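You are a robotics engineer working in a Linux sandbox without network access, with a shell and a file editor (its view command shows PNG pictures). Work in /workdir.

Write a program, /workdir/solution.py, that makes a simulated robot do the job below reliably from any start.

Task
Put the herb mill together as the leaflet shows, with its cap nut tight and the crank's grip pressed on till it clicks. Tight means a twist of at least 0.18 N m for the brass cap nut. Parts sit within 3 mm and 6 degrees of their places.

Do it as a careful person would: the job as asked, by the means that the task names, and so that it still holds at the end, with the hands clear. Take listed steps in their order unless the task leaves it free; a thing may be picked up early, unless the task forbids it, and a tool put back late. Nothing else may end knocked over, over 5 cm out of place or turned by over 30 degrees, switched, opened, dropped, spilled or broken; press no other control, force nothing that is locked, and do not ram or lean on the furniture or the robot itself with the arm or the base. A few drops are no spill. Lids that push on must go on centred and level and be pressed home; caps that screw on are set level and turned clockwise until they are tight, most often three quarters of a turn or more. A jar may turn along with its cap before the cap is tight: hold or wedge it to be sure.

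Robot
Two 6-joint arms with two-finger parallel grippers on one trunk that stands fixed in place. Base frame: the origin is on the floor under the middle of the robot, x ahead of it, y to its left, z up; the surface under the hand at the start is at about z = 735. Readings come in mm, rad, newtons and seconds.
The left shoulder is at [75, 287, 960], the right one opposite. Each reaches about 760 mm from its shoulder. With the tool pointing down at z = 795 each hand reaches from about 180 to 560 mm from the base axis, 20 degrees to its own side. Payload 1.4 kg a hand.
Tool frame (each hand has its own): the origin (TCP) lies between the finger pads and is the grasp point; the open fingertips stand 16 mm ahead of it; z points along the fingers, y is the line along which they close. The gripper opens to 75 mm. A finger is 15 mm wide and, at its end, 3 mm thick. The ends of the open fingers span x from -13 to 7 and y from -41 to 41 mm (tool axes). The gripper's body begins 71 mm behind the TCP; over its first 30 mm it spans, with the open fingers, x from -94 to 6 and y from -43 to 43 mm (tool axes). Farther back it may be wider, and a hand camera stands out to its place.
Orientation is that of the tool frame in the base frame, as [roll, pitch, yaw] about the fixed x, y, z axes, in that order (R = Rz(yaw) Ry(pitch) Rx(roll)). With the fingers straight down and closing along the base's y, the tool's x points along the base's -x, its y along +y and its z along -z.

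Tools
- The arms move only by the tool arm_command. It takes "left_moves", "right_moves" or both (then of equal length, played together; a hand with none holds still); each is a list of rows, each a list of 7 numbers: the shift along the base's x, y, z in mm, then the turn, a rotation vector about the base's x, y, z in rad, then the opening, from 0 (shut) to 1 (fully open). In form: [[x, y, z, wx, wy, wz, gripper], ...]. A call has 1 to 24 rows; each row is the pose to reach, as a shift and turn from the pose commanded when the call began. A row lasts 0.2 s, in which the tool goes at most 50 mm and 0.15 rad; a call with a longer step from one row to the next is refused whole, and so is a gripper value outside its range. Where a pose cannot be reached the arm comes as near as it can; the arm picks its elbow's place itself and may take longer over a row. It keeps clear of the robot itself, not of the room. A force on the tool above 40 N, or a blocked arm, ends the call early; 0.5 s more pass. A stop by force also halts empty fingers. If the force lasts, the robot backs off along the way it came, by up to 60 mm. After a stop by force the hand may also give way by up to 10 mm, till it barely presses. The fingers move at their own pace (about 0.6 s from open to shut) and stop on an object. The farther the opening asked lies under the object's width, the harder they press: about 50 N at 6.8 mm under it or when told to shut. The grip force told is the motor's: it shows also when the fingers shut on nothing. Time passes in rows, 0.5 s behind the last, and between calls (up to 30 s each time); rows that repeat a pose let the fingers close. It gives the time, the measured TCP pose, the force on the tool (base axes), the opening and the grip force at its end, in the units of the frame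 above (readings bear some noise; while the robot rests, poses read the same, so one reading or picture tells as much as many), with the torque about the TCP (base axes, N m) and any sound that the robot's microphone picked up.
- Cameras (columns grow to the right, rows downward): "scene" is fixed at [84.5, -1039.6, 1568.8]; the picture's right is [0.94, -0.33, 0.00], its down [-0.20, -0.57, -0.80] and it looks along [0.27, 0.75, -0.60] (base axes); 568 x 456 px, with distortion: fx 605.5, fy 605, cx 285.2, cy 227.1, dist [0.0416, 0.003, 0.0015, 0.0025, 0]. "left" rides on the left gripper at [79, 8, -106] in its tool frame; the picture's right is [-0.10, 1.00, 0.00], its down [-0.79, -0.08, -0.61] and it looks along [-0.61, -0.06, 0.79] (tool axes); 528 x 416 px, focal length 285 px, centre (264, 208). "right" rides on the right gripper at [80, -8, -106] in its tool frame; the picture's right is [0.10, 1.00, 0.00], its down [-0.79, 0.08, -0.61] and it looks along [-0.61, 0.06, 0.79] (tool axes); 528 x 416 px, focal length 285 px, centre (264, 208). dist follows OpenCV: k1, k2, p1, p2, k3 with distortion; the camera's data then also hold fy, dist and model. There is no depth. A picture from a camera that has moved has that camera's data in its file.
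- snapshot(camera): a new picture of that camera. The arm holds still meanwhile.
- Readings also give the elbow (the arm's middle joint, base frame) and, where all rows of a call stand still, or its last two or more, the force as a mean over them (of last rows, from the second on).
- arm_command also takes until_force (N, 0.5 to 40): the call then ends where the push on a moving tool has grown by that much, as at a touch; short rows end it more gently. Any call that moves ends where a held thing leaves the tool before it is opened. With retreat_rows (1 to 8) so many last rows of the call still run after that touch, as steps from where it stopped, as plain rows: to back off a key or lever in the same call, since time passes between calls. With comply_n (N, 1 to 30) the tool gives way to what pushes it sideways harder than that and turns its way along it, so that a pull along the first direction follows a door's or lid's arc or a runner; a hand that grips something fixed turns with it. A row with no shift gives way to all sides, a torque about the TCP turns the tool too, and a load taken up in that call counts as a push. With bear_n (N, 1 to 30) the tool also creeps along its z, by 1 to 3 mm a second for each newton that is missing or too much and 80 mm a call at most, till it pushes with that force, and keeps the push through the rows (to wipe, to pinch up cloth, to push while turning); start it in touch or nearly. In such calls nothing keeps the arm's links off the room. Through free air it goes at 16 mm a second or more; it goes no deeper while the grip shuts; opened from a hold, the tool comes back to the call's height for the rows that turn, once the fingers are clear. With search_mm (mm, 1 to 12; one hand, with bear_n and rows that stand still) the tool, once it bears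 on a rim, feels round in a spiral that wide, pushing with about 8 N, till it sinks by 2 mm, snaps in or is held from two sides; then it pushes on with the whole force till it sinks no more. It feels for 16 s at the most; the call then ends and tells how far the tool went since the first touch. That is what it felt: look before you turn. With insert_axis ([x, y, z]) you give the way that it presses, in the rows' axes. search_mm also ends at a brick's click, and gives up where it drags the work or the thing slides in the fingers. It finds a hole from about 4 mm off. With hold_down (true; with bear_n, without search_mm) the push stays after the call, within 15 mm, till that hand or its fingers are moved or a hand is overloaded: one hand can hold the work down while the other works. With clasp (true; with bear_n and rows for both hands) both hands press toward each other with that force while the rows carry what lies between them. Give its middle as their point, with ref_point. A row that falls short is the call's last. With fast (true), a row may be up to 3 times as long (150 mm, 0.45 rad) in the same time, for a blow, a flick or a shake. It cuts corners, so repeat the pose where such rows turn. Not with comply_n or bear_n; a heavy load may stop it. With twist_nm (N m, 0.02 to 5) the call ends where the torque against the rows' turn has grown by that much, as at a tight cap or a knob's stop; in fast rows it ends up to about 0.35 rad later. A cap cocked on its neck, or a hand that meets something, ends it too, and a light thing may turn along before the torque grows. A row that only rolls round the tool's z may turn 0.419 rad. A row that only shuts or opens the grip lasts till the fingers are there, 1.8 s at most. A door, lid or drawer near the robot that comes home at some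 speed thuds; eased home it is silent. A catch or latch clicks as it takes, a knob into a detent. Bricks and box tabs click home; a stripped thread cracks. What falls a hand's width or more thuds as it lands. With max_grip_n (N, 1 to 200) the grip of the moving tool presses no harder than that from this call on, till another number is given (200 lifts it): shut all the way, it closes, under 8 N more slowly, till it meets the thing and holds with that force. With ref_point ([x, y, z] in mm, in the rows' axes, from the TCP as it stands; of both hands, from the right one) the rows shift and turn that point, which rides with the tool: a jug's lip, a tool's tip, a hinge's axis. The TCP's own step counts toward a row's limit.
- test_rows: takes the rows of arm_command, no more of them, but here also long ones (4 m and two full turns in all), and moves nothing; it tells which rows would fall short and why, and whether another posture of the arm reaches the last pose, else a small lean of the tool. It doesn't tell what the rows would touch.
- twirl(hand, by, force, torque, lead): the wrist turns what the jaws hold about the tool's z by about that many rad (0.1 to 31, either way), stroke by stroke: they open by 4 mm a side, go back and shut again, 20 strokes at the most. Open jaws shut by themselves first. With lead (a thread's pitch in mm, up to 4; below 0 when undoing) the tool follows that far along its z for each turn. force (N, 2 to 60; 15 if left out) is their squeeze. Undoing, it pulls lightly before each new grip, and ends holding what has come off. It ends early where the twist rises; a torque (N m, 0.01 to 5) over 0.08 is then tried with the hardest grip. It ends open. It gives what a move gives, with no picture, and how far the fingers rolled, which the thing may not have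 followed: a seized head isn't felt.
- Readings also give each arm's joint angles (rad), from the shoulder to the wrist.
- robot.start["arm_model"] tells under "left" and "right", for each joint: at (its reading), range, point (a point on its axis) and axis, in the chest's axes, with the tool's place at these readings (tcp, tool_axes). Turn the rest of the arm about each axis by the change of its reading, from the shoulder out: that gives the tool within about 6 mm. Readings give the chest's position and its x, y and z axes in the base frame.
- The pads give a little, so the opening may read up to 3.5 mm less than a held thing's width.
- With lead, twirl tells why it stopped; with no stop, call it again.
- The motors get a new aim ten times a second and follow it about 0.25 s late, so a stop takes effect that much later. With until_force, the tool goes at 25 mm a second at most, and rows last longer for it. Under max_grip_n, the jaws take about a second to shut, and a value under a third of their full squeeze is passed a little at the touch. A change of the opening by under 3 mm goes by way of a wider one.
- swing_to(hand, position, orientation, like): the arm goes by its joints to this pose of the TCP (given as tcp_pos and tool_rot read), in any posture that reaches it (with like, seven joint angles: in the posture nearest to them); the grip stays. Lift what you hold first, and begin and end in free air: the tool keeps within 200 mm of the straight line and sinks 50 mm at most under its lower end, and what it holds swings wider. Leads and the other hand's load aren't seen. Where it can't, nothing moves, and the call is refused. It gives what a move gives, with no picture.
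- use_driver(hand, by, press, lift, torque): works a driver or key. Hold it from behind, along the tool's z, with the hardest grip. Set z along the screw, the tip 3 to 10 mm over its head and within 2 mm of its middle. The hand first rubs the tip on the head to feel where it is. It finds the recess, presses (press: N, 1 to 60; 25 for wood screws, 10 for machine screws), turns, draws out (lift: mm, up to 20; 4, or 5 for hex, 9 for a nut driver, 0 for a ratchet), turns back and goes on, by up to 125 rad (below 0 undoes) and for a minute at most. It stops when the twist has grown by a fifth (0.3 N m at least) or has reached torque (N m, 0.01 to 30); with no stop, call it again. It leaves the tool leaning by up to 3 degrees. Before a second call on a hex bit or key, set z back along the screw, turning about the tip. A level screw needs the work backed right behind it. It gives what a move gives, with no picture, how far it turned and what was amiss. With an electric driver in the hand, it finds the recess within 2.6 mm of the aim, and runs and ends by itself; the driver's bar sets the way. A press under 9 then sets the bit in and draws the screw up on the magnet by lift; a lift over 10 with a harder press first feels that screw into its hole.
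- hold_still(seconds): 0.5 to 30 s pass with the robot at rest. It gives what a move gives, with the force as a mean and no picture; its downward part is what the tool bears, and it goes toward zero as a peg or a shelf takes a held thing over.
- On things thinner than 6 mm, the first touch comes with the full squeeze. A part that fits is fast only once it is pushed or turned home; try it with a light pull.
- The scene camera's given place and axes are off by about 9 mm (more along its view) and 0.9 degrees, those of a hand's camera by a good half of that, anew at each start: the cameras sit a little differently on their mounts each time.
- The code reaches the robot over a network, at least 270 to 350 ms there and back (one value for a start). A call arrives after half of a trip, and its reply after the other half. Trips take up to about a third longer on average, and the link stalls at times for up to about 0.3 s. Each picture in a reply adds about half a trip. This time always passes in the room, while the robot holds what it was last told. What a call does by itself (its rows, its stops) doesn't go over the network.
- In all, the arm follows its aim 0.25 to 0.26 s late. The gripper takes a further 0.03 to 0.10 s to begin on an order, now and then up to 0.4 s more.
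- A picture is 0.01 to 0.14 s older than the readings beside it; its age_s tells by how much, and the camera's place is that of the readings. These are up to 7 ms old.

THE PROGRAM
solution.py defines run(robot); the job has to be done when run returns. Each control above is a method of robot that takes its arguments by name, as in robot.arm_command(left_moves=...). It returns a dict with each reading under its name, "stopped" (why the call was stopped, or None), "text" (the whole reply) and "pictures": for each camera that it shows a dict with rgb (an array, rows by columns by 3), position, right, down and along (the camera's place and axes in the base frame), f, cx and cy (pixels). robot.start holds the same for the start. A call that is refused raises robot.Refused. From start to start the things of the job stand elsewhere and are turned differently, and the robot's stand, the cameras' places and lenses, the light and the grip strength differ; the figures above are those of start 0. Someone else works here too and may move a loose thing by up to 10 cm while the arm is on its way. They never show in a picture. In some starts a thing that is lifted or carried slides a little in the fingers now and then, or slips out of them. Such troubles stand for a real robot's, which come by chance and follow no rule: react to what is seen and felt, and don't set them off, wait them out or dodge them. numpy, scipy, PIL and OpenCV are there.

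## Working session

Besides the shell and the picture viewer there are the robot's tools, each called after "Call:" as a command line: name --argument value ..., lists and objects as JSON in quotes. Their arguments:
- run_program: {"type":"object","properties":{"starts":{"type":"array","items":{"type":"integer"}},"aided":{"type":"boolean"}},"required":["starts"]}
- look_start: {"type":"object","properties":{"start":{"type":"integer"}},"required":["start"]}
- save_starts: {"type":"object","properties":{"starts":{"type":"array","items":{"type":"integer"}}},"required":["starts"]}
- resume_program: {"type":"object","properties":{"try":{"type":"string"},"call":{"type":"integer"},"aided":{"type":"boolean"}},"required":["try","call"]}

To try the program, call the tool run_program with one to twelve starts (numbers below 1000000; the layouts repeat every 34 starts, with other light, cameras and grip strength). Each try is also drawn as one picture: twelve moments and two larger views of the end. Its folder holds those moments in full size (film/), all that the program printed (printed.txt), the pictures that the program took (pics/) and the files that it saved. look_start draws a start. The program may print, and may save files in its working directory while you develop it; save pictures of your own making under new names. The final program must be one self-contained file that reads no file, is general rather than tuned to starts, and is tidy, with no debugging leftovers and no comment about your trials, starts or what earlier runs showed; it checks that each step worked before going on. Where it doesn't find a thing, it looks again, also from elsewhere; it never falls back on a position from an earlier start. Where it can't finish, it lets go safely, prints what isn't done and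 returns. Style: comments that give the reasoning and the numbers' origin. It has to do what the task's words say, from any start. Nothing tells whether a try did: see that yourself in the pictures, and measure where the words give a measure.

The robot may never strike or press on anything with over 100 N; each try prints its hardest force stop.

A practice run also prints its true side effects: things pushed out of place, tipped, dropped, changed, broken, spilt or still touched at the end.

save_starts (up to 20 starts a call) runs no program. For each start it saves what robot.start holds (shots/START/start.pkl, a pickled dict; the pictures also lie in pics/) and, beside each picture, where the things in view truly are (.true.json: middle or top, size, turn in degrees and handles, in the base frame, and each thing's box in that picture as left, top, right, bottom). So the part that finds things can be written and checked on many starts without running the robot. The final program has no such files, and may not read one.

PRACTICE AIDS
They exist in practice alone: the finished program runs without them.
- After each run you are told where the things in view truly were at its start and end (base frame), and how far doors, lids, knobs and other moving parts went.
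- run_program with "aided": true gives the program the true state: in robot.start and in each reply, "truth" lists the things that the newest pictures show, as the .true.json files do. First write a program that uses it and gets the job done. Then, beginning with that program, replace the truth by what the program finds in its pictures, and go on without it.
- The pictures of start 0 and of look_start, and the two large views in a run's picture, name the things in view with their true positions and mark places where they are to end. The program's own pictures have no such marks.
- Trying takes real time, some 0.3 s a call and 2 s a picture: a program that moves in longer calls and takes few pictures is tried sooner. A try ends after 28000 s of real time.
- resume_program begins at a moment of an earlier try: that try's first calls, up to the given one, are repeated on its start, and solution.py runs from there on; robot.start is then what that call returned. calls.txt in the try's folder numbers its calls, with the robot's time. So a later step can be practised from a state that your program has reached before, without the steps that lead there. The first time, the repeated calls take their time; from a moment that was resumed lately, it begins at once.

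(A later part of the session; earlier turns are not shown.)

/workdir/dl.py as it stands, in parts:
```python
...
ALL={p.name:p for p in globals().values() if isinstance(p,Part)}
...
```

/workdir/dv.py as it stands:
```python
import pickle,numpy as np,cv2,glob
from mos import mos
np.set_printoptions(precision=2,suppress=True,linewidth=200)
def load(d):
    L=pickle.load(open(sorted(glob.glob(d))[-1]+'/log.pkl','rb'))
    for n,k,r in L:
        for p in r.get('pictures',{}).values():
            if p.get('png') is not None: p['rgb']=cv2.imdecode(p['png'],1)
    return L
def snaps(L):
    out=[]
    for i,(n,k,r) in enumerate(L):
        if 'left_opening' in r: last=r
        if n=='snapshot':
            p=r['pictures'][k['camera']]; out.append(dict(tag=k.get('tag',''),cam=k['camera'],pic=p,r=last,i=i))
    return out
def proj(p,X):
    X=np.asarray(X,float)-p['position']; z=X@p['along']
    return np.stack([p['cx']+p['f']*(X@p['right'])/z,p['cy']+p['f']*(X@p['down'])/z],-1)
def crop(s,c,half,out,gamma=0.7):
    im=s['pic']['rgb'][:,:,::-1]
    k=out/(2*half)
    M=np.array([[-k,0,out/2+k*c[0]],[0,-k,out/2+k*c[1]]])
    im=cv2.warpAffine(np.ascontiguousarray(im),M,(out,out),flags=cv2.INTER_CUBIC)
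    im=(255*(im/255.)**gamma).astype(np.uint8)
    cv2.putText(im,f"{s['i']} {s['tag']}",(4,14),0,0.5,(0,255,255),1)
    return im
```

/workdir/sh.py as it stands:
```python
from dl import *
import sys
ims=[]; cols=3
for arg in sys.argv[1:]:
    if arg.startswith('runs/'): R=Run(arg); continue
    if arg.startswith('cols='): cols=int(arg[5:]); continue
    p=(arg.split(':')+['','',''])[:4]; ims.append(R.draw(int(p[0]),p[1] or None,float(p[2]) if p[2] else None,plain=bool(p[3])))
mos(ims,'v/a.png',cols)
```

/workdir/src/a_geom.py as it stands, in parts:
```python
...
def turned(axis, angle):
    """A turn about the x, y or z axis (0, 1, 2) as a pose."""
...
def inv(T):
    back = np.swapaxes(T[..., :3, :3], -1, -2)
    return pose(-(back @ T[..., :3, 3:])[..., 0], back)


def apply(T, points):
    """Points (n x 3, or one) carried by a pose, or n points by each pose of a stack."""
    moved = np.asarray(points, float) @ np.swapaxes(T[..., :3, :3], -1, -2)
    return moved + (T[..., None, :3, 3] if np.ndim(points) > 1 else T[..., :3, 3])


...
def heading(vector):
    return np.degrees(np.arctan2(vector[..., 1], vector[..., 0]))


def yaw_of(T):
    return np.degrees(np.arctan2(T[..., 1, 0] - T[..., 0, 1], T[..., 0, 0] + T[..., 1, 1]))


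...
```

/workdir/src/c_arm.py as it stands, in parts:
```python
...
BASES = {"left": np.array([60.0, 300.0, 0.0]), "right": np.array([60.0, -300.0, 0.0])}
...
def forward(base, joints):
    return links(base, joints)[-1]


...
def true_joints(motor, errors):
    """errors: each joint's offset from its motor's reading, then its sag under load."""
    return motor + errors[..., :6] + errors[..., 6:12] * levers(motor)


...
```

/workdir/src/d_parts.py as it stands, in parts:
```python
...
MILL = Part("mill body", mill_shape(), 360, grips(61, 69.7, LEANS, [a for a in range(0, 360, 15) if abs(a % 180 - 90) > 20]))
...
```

View /workdir/v/a.png

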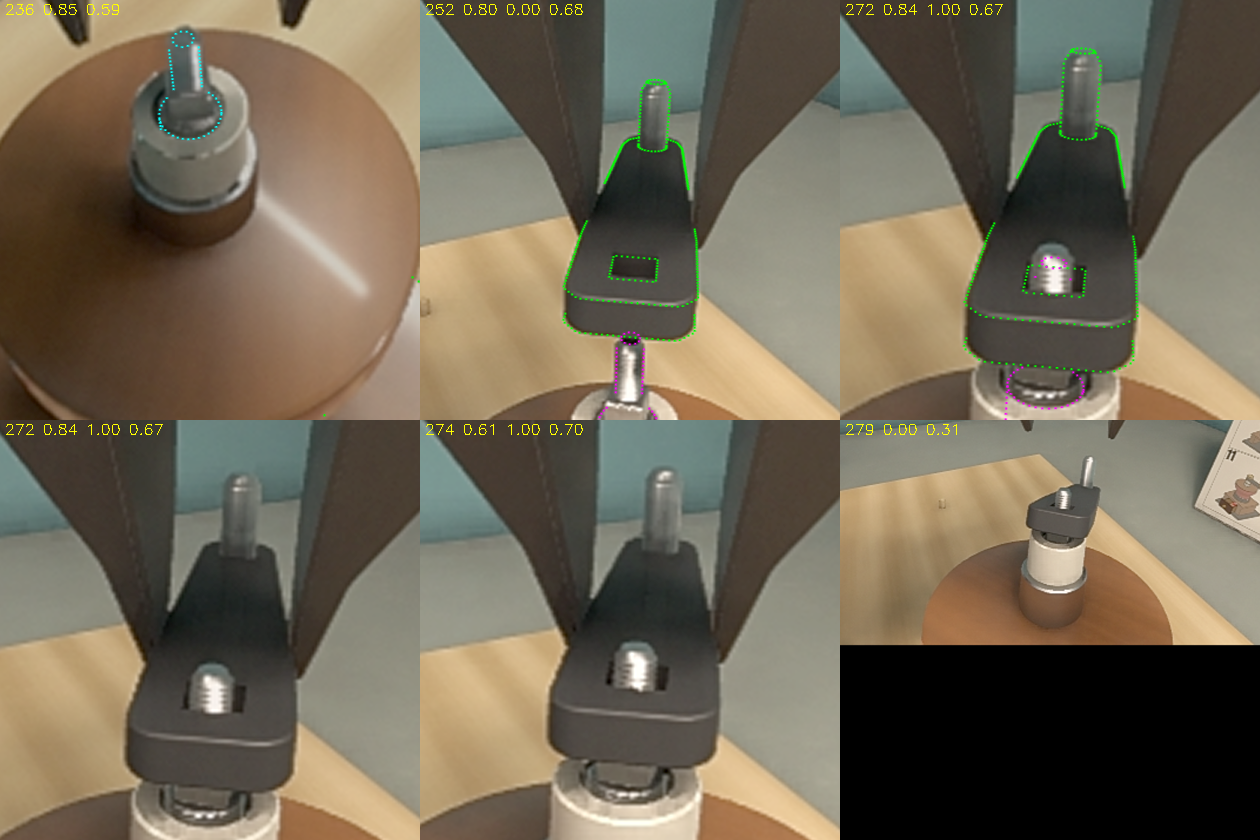

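```bash
cd /workdir && export OPENBLAS_NUM_THREADS=1 && cat > q5.py <<'E'
from dl import *
import sys
from collections import defaultdict
np.set_printoptions(precision=1,suppress=True,linewidth=220)
G=defaultdict(list)
for d in sorted(sum([glob.glob(a) for a in sys.argv[1:]],[])):
    L=pickle.load(open(d+'/log.pkl','rb')); N,_=pickle.load(open(d+'/notes.pkl','rb')); by=defaultdict(list)
    for n in N: by[n['i']].append(n)
    for i,ns in by.items():
        m=[n for n in ns if n['part']=='mill body' and n['share']>0.75 and n['length']>300]; tr={t['name']:t for t in L[i][2].get('truth',[])}
        if not m or 'mill body' not in tr: continue
        m=m[0]; cam=forward(BASES[m['hand']],true_joints(m['motor'],m['errors']))@m['mount']
        for n in ns:
            if n is m or n['part'] not in tr or n['share']<0.55 or n['part']=='mill body': continue
            P=ALL[n['part']]; t=tr[n['part']]
            if t['tilt']>3: continue
            rel=apply(inv(m['pose']),apply(n['pose'],P.middle))-MILL.middle
            tm=tr['mill body']; true=apply(turned(2,-yaw_of(m['pose'])),np.array(t['centre'])-tm['centre'])
            e=m['pose'][:3,:3]@(rel-true); e=apply(turned(2,-heading(cam[:3,2])),e)
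            G[(n['part'],n['held'])].append((d[-7:],e))
for k,v in G.items():
    print(k,len(v),'mean',np.mean([e for _,e in v],0),'sd',np.std([e for _,e in v],0),'|',*[np.mean([e for dd,e in v if dd==d],0) for d in sorted({d for d,_ in v})])
E
python3 q5.py 'runs/014_*' 'runs/012_*'; python3 sh.py runs/014_start14 $(grep -E "after" runs/014_start14/say.txt | head -6 | tr -d '[]' | awk '{print $1":mill"}')
```

```text
Traceback (most recent call last):
  File "/workdir/q5.py", line 12, in <module>
    m=m[0]; cam=forward(BASES[m['hand']],true_joints(m['motor'],m['errors']))@m['mount']
                                                     ~^^^^^^^^^
KeyError: 'motor'
Traceback (most recent call last):
  File "/workdir/sh.py", line 7, in <module>
    p=(arg.split(':')+['','',''])[:4]; ims.append(R.draw(int(p[0]),p[1] or None,float(p[2]) if p[2] else None,plain=bool(p[3])))
                                                  ~~~~~~^^^^^^^^^^^^^^^^^^^^^^^^^^^^^^^^^^^^^^^^^^^^^^^^^^^^^^^^^^^^^^^^^^^^^^^
  File "/workdir/dl.py", line 44, in draw
    v=s.view(i); U=[]
  File "/workdir/dl.py", line 37, in view
    n,k,r=s.L[i]; h=k['camera']; st=s.L[0][2]
                    ~^^^^^^^^^^
KeyError: 'camera'
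```

View /workdir/v/a.png

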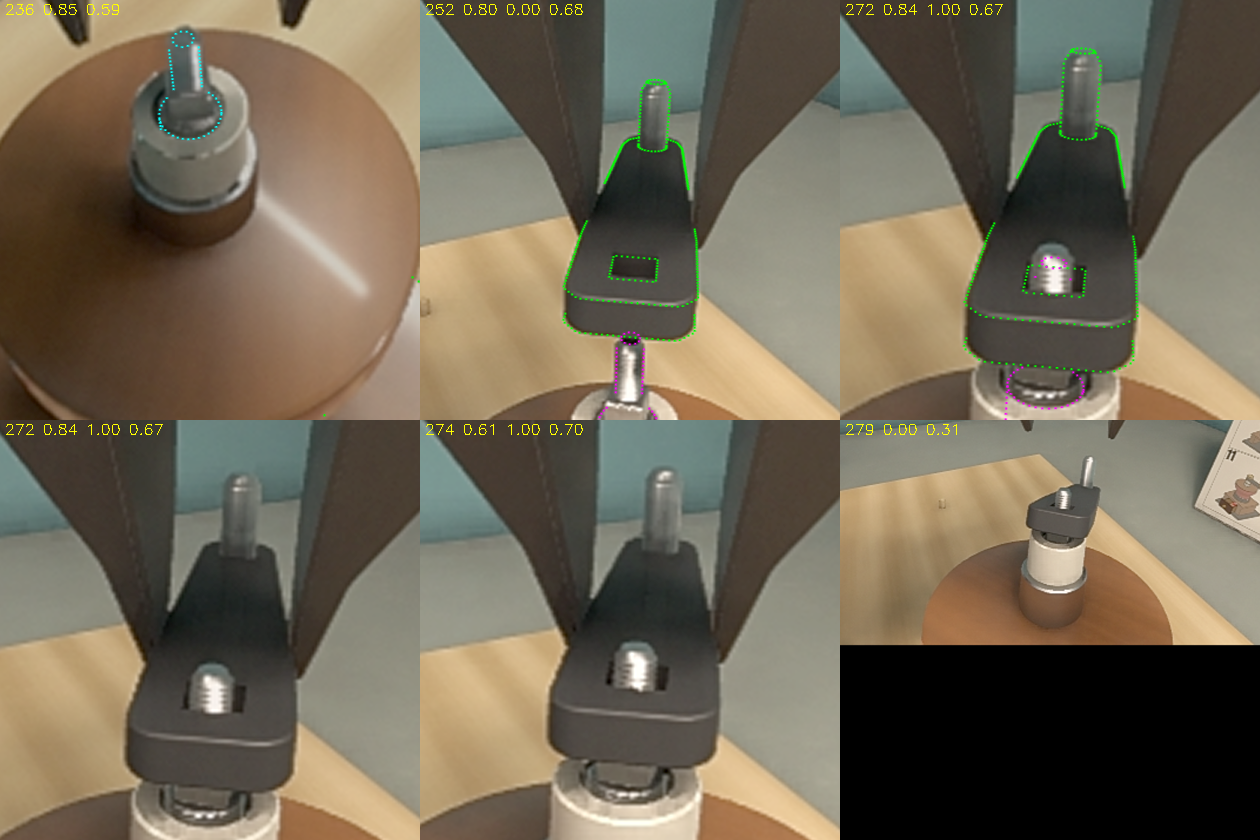

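```bash
cd /workdir && export OPENBLAS_NUM_THREADS=1 && python3 q5.py 'runs/014_*'; python3 sh.py runs/014_start14 $(grep -E "\] after" runs/014_start14/say.txt | head -6 | tr -d '[]' | awk '{print $1":mill"}')
```

```text
('brass screen', True) 6 mean [-0.  -0.5  0.4] sd [0.5 0.3 0.7] | [ 0.1 -0.4 -0.4] [ 0.5 -0.3  1. ] [-0.7 -0.7  0.5]
('brass screen', False) 3 mean [0.8 0.3 0.1] sd [1.4 0.3 0.7] | [ 1.6  0.6 -0.1] [ 2.  -0.1 -0.7] [-1.1  0.3  1. ]
('ring burr', True) 8 mean [-1.9 -0.2  2.8] sd [0.3 0.2 0.2] | [-1.8 -0.1  2.8] [-2.1 -0.2  2.8]
('ring burr', False) 11 mean [  73.9 -117.6   23.6] sd [ 98.8 156.1  30.6] | [-0.5  0.5  0.1] [ 204.6 -324.1   63.9] [-1.9 -0.2  3.1]
('cone burr', True) 8 mean [-1.  -0.1  1.6] sd [0.9 0.3 1.2] | [-1.4 -0.   2.1] [-0.5 -0.1  0.9] [-1.2 -0.3  1.8]
('cone burr', False) 12 mean [ 0.3 -0.3  0.4] sd [1.1 0.4 2.1] | [ 0.2 -0.5  0. ] [0.5 0.  1.1]
('red hopper', True) 9 mean [ 0.1  0.  -0. ] sd [0.6 0.4 0.4] | [-0.2  0.1  0. ] [0.6 0.4 0.1] [ 0.4 -1.  -0.5]
('red hopper', False) 2 mean [-0.   0.5  0.9] sd [0.2 0.6 0. ] | [-0.2 -0.1  0.9] [0.2 1.  1. ]
('hopper lid', True) 11 mean [-1.2 -0.6  0.9] sd [1.  0.7 0.6] | [-1.3  0.1  0.8] [-0.  -0.4  0.3] [-1.9 -1.1  1.3]
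('hopper lid', False) 2 mean [-0.8 -0.2  1.3] sd [0.1 0.5 0.1] | [-0.8  0.3  1.4] [-0.7 -0.8  1.3]
('white spacer', True) 3 mean [ 1.  -1.8 -2.3] sd [0.5 0.1 0.4] | [ 1.  -1.8 -2.3]
('white spacer', False) 1 mean [ 1.1 -1.5 -1.6] sd [0. 0. 0.] | [ 1.1 -1.5 -1.6]
('crank', True) 3 mean [-1.8 -1.2  1.3] sd [0.4 0.4 0.6] | [-1.8 -1.2  1.3]
```

View /workdir/v/a.png

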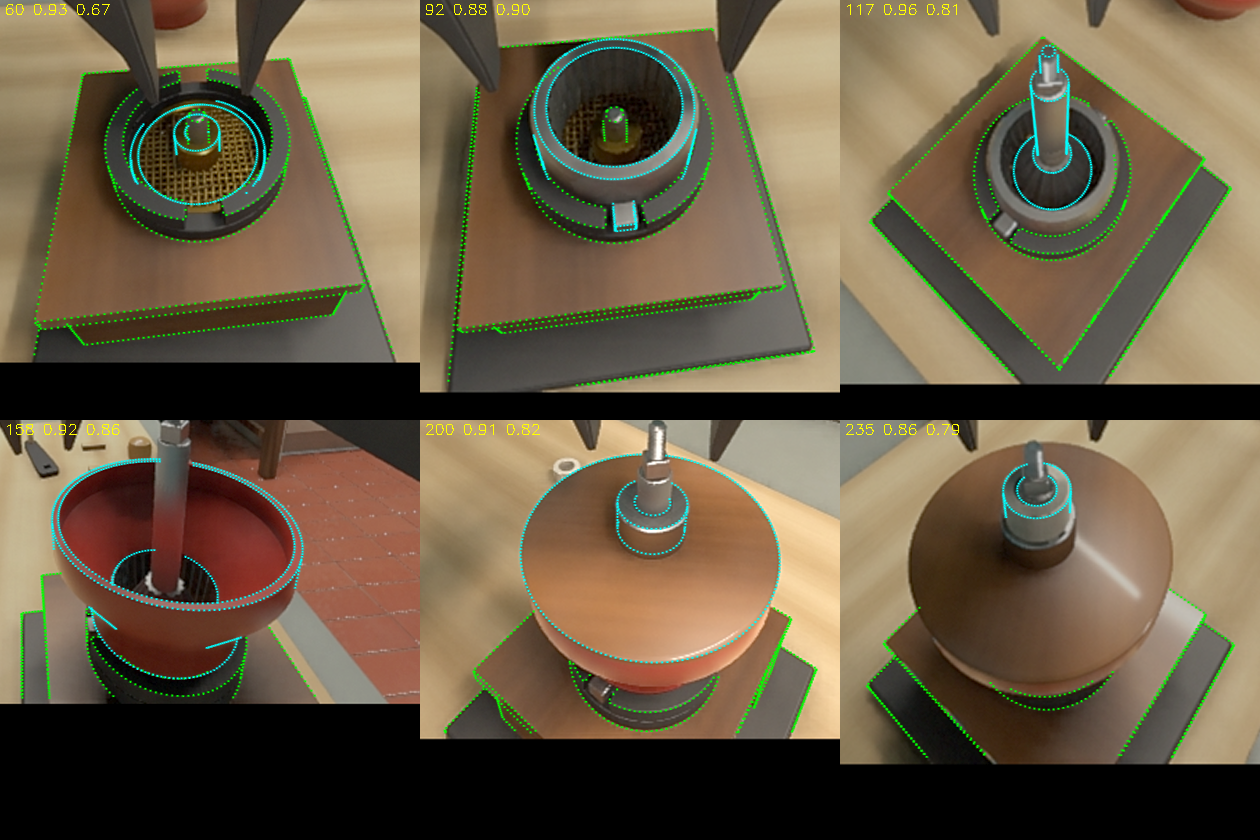

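```bash
cd /workdir; ls; wc -l src/*.py *.py; cat src/a_geom.py src/b_shape.py
```

```text
aims.py
cal.pkl
cal2.pkl
cal3.pkl
dev_head.py
dfit.py
dl.py
dv.py
e1.py
e2.py
e3.py
e4.py
e5.py
e_setup.py
f1.py
f2.py
kin.py
lib0.py
m2.py
m3.py
m4.py
m5.py
m_mill.py
mk.py
mos.py
pics
q1.py
q2.py
q3.py
q4.py
q5.py
runs
sh.py
shots
solution.py
src
start0
t1.py
t2.py
t3.py
t4.py
tab.py
v
   101 src/a_geom.py
   141 src/b_shape.py
   199 src/c_arm.py
   110 src/d_parts.py
   139 src/e_view.py
    91 src/f_calib.py
   125 src/g_room.py
   108 src/h_plan.py
   115 src/i_hands.py
    20 aims.py
    40 dev_head.py
    91 dfit.py
    55 dl.py
    27 dv.py
    34 e1.py
    28 e2.py
   109 e3.py
    48 e4.py
    23 e5.py
    29 e_setup.py
    14 f1.py
    50 f2.py
    49 kin.py
    68 lib0.py
    14 m2.py
    32 m3.py
    16 m4.py
    90 m5.py
    31 m_mill.py
     8 mk.py
    14 mos.py
    10 q1.py
    14 q2.py
    13 q3.py
    12 q4.py
    22 q5.py
     8 sh.py
  1193 solution.py
    19 t1.py
    18 t2.py
    26 t3.py
    24 t4.py
    12 tab.py
  3390 total
import itertools
from functools import cache, cached_property
from types import SimpleNamespace

import cv2
import numpy as np
from scipy.spatial import ConvexHull
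from scipy.spatial.transform import Rotation

# ---------------------------------------------------------------------------
# Poses: 4x4 matrices in mm, singly or in stacks. Angles are in degrees, except for
# joint angles and rotation vectors.
# ---------------------------------------------------------------------------

UP = np.array([0.0, 0.0, 1.0])


def rodrigues(vector):
    return Rotation.from_rotvec(np.array(vector, float)).as_matrix()


def rotvec(matrix):
    return Rotation.from_matrix(matrix).as_rotvec()


def pose(place=(0, 0, 0), turn=np.eye(3)):
    out = np.zeros(np.broadcast_shapes(np.shape(place)[:-1], np.shape(turn)[:-2]) + (4, 4))
    out[..., :3, :3], out[..., :3, 3], out[..., 3, 3] = turn, place, 1
    return out


def turned(axis, angle):
    """A turn about the x, y or z axis (0, 1, 2) as a pose."""
    angle = np.radians(angle)
    out = pose(np.zeros(np.shape(angle) + (3,)))
    i, j = (axis + 1) % 3, (axis + 2) % 3
    out[..., i, i] = out[..., j, j] = np.cos(angle)
    out[..., j, i], out[..., i, j] = np.sin(angle), -np.sin(angle)
    return out


def at(x=0.0, y=0.0, z=0.0, yaw=0.0):
    return pose(np.stack(np.broadcast_arrays(x, y, z), -1)) @ turned(2, yaw)


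def inv(T):
    back = np.swapaxes(T[..., :3, :3], -1, -2)
    return pose(-(back @ T[..., :3, 3:])[..., 0], back)


def apply(T, points):
    """Points (n x 3, or one) carried by a pose, or n points by each pose of a stack."""
    moved = np.asarray(points, float) @ np.swapaxes(T[..., :3, :3], -1, -2)
    return moved + (T[..., None, :3, 3] if np.ndim(points) > 1 else T[..., :3, 3])


def shifted(T, by):
    return pose(T[..., :3, 3] + by, T[..., :3, :3])


def nudged(T, step):
    """T shifted by step[:3] and turned about its own origin by step[3:] (outer axes)."""
    return pose(T[..., :3, 3] + step[..., :3], rodrigues(step[..., 3:]) @ T[..., :3, :3])


def gap(to, start):
    """The step that nudges `start` onto `to`."""
    turn = to[..., :3, :3] @ np.swapaxes(start[..., :3, :3], -1, -2)
    return np.concatenate([to[..., :3, 3] - start[..., :3, 3], rotvec(turn)], -1)


def norm(vector):
    return np.linalg.norm(vector, axis=-1)


def unit(vector):
    return np.asarray(vector, float) / np.maximum(norm(vector), 1e-9)[..., None]


def wrap(angle, period=360.0):
    return (angle + period / 2) % period - period / 2


def heading(vector):
    return np.degrees(np.arctan2(vector[..., 1], vector[..., 0]))


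def yaw_of(T):
    return np.degrees(np.arctan2(T[..., 1, 0] - T[..., 0, 1], T[..., 0, 0] + T[..., 1, 1]))


def tilt_of(T):
    return np.degrees(np.arccos(np.clip(T[..., 2, 2], -1, 1)))


def swing_between(a, b):
    """The least rotation that takes direction a to direction b."""
    axis = np.cross(a, b)
    return rodrigues(unit(axis) * np.arctan2(norm(axis), np.dot(a, b)))


# ---------------------------------------------------------------------------
# Shapes: the edges that a camera can see of a thing, and its solids, which hide edges
# and stand in the hand's way.
# ---------------------------------------------------------------------------

class Shape:
    def __init__(self, spacing=1.5):
        self.spacing = spacing
        self.points = np.zeros((0, 3))
        self.tangents = np.zeros((0, 3))
        self.curved = []                    # turned surfaces: their outline depends on the view
        self.solids = []                    # each gives the signed distance of points
        self.cloud = np.zeros((0, 3))       # points that span the solids

    def _edge(self, points, tangents):
        self.points = np.vstack([self.points, points])
        self.tangents = np.vstack([self.tangents, tangents])
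        return self

    def _along(self, length):
        count = max(2, int(length / self.spacing + 0.37))
        return (np.arange(count)[:, None] + 0.5) / count

    def lines(self, *corners):
        for a, b in zip(np.array(corners, float), np.array(corners[1:], float)):
            share = self._along(norm(b - a))
            self._edge(a + share * (b - a), np.tile(unit(b - a), (len(share), 1)))
        return self

    def loop(self, corners, z):
        return self.lines(*[(x, y, z) for x, y in [*corners, corners[0]]])

    def circle(self, radius, z, frame=np.eye(4), arc=(0, 360)):
        first, last = np.radians(arc)
        angle = first + (last - first) * self._along(radius * (last - first))[:, 0]
        cos, sin, zero = np.cos(angle), np.sin(angle), 0 * angle
        return self._edge(apply(frame, np.c_[radius * cos, radius * sin, z + zero]),
                          np.c_[-sin, cos, zero] @ frame[:3, :3].T)

    def convex(self, corners):
        planes = np.unique(ConvexHull(corners).equations.round(5), axis=0)
        self.solids.append(lambda X: (planes[:, :3] @ X.T + planes[:, 3:]).max(0))
        self.cloud = np.vstack([self.cloud, corners])
        return self

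    def prism(self, corners, low, high, edges=True):
        if edges:
            self.loop(corners, low).loop(corners, high)
            for x, y in corners if len(corners) == 4 else ():
                self.lines((x, y, low), (x, y, high))
        return self.convex([(x, y, z) for x, y in corners for z in (low, high)])

    def box(self, x0, x1, y0, y1, low, high, edges=True):
        return self.prism(rectangle(x0, x1, y0, y1), low, high, edges)

    def lathe(self, profile, circles=(), outlines=(), frame=np.eye(4)):
        """A turned solid. profile: the (radius, z) corners of its section; circles: those
        corners that show as an edge; outlines: those sides (from corner i to the next)
        whose outline shows."""
        profile = np.array(profile, float)
        for i in circles:
            self.circle(*profile[i], frame)
        for i in outlines:
            a, b = profile[i], profile[i + 1]
            self.curved.append((frame, a + self._along(norm(b - a)) * (b - a), unit(b - a)[::-1] * [1, -1]))
        # The section's distance field, as a raster of 0.2 mm.
        low, high = np.array([-20, profile[:, 1].min() - 20]), profile.max(0) + 20
        section = np.zeros(np.round((high - low) * 5 + 1).astype(int)[::-1], np.uint8)
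        across = np.where(profile[:, :1] == 0, profile - [20, 0], profile)
        cv2.fillPoly(section, [np.round((across - low) * 5).astype(np.int32)], 1)
        field = (cv2.distanceTransform(1 - section, cv2.DIST_L2, 5) - cv2.distanceTransform(section, cv2.DIST_L2, 5)) / 5
        back = inv(frame)

        def distance(X):
            X = apply(back, X)
            spot = np.c_[np.hypot(X[:, 0], X[:, 1]), X[:, 2]]
            inside = np.clip(spot, low, high)
            col, row = ((inside - low) * 5 + 0.4).astype(int).T
            return field[row, col] + np.abs(spot - inside).max(1) + 0.2
        self.solids.append(distance)
        rings = [apply(turned(2, np.arange(0, 360, 22.5)), (r, 0, z)) for r, z in profile]
        self.cloud = np.unique(np.vstack([self.cloud, apply(frame, np.vstack(rings))]).round(2), axis=0)
        return self

    def contour(self, eye):
        """The edge points that this shape shows to an eye, and at each the normal of the plane
        through the eye that touches the edge."""
        points, normals = [self.points], [np.cross(self.tangents, self.points - eye)]
        for frame, samples, (n_r, n_z) in self.curved:
            local = apply(inv(frame), eye)
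            cos = (n_r * samples[:, 0] + n_z * (samples[:, 1] - local[2])) / (n_r * np.hypot(*local[:2]) + 1e-9)
            r, z, cos = np.c_[samples, cos][np.abs(cos) < 0.97].T
            for side in (-1, 1):
                angle = np.arctan2(local[1], local[0]) + side * np.arccos(cos)
                c, s = np.cos(angle), np.sin(angle)
                points.append(apply(frame, np.c_[r * c, r * s, z]))
                normals.append(np.c_[n_r * c, n_r * s, n_z + 0 * c] @ frame[:3, :3].T)
        points, normals = np.vstack(points), np.vstack(normals)
        shown = ~self.hides(points, eye)
        return points[shown], normals[shown]

    def distance(self, points):
        return np.min([solid(points) for solid in self.solids], 0)

    def hides(self, points, eye, margin=-0.35):
        """Which of the points this shape hides from the eye: rays are probed every 1.5 mm."""
        hidden = np.zeros(len(points), bool)
        box = np.array([self.cloud.min(0) - 2, self.cloud.max(0) + 2])
        rays = unit(eye - points)
        ends = (box[:, None] - points) / np.where(np.abs(rays) < 1e-6, 1e-6, rays)
        near, far = np.maximum(ends.min(0).max(1), 0), np.minimum(ends.max(0).min(1), norm(eye - points))
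        steps = np.arange(0.7, min(200, (far - near).max(initial=0)), 1.5)
        ray, step = np.nonzero(near[:, None] + steps < far[:, None])
        if len(ray):
            hidden[ray[self.distance(points[ray] + rays[ray] * (near[ray] + steps[step])[:, None]) < margin]] = True
        return hidden


def rectangle(x0, x1, y0, y1):
    return [(x0, y0), (x1, y0), (x1, y1), (x0, y1)]


def finger_pieces(opening):
    """The fingers as convex pieces in the tool frame: plates with a straight edge at +x and
    a slanting one at -x that thicken outward (measured in the hand cameras)."""
    sections = [(16.3, -8.5, 5.1, 0.0, 2.8), (-11.0, -30.5, 5.4, 1.0, 7.4), (-44.6, -62.0, 5.6, 2.0, 21.4),
                (-58.0, -94.0, 6.0, 2.0, 22.0)]
    return [np.array([(x, side * (y + opening / 2), z) for z, x0, x1, *ys in pair for x in (x0, x1) for y in ys])
            for side in (-1, 1) for pair in zip(sections, sections[1:])]


def finger_edges(opening):
    """The open fingers' outline as the hand's own camera sees it."""
    shape = Shape(2.0).convex(np.eye(4, 3))
    for side in (-1, 1):
        outline = np.array([(-45, 1.8, -28.3), (-8.5, 0, 15.3), (5.1, 0, 16.4), (5.1, 2.8, 16.4),
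                            (5.4, 7.4, -10.9), (5.6, 21.4, -44.6)])
        shape.lines(*(outline + [0, opening / 2, 0]) * [1, side, 1])
    return shape
```

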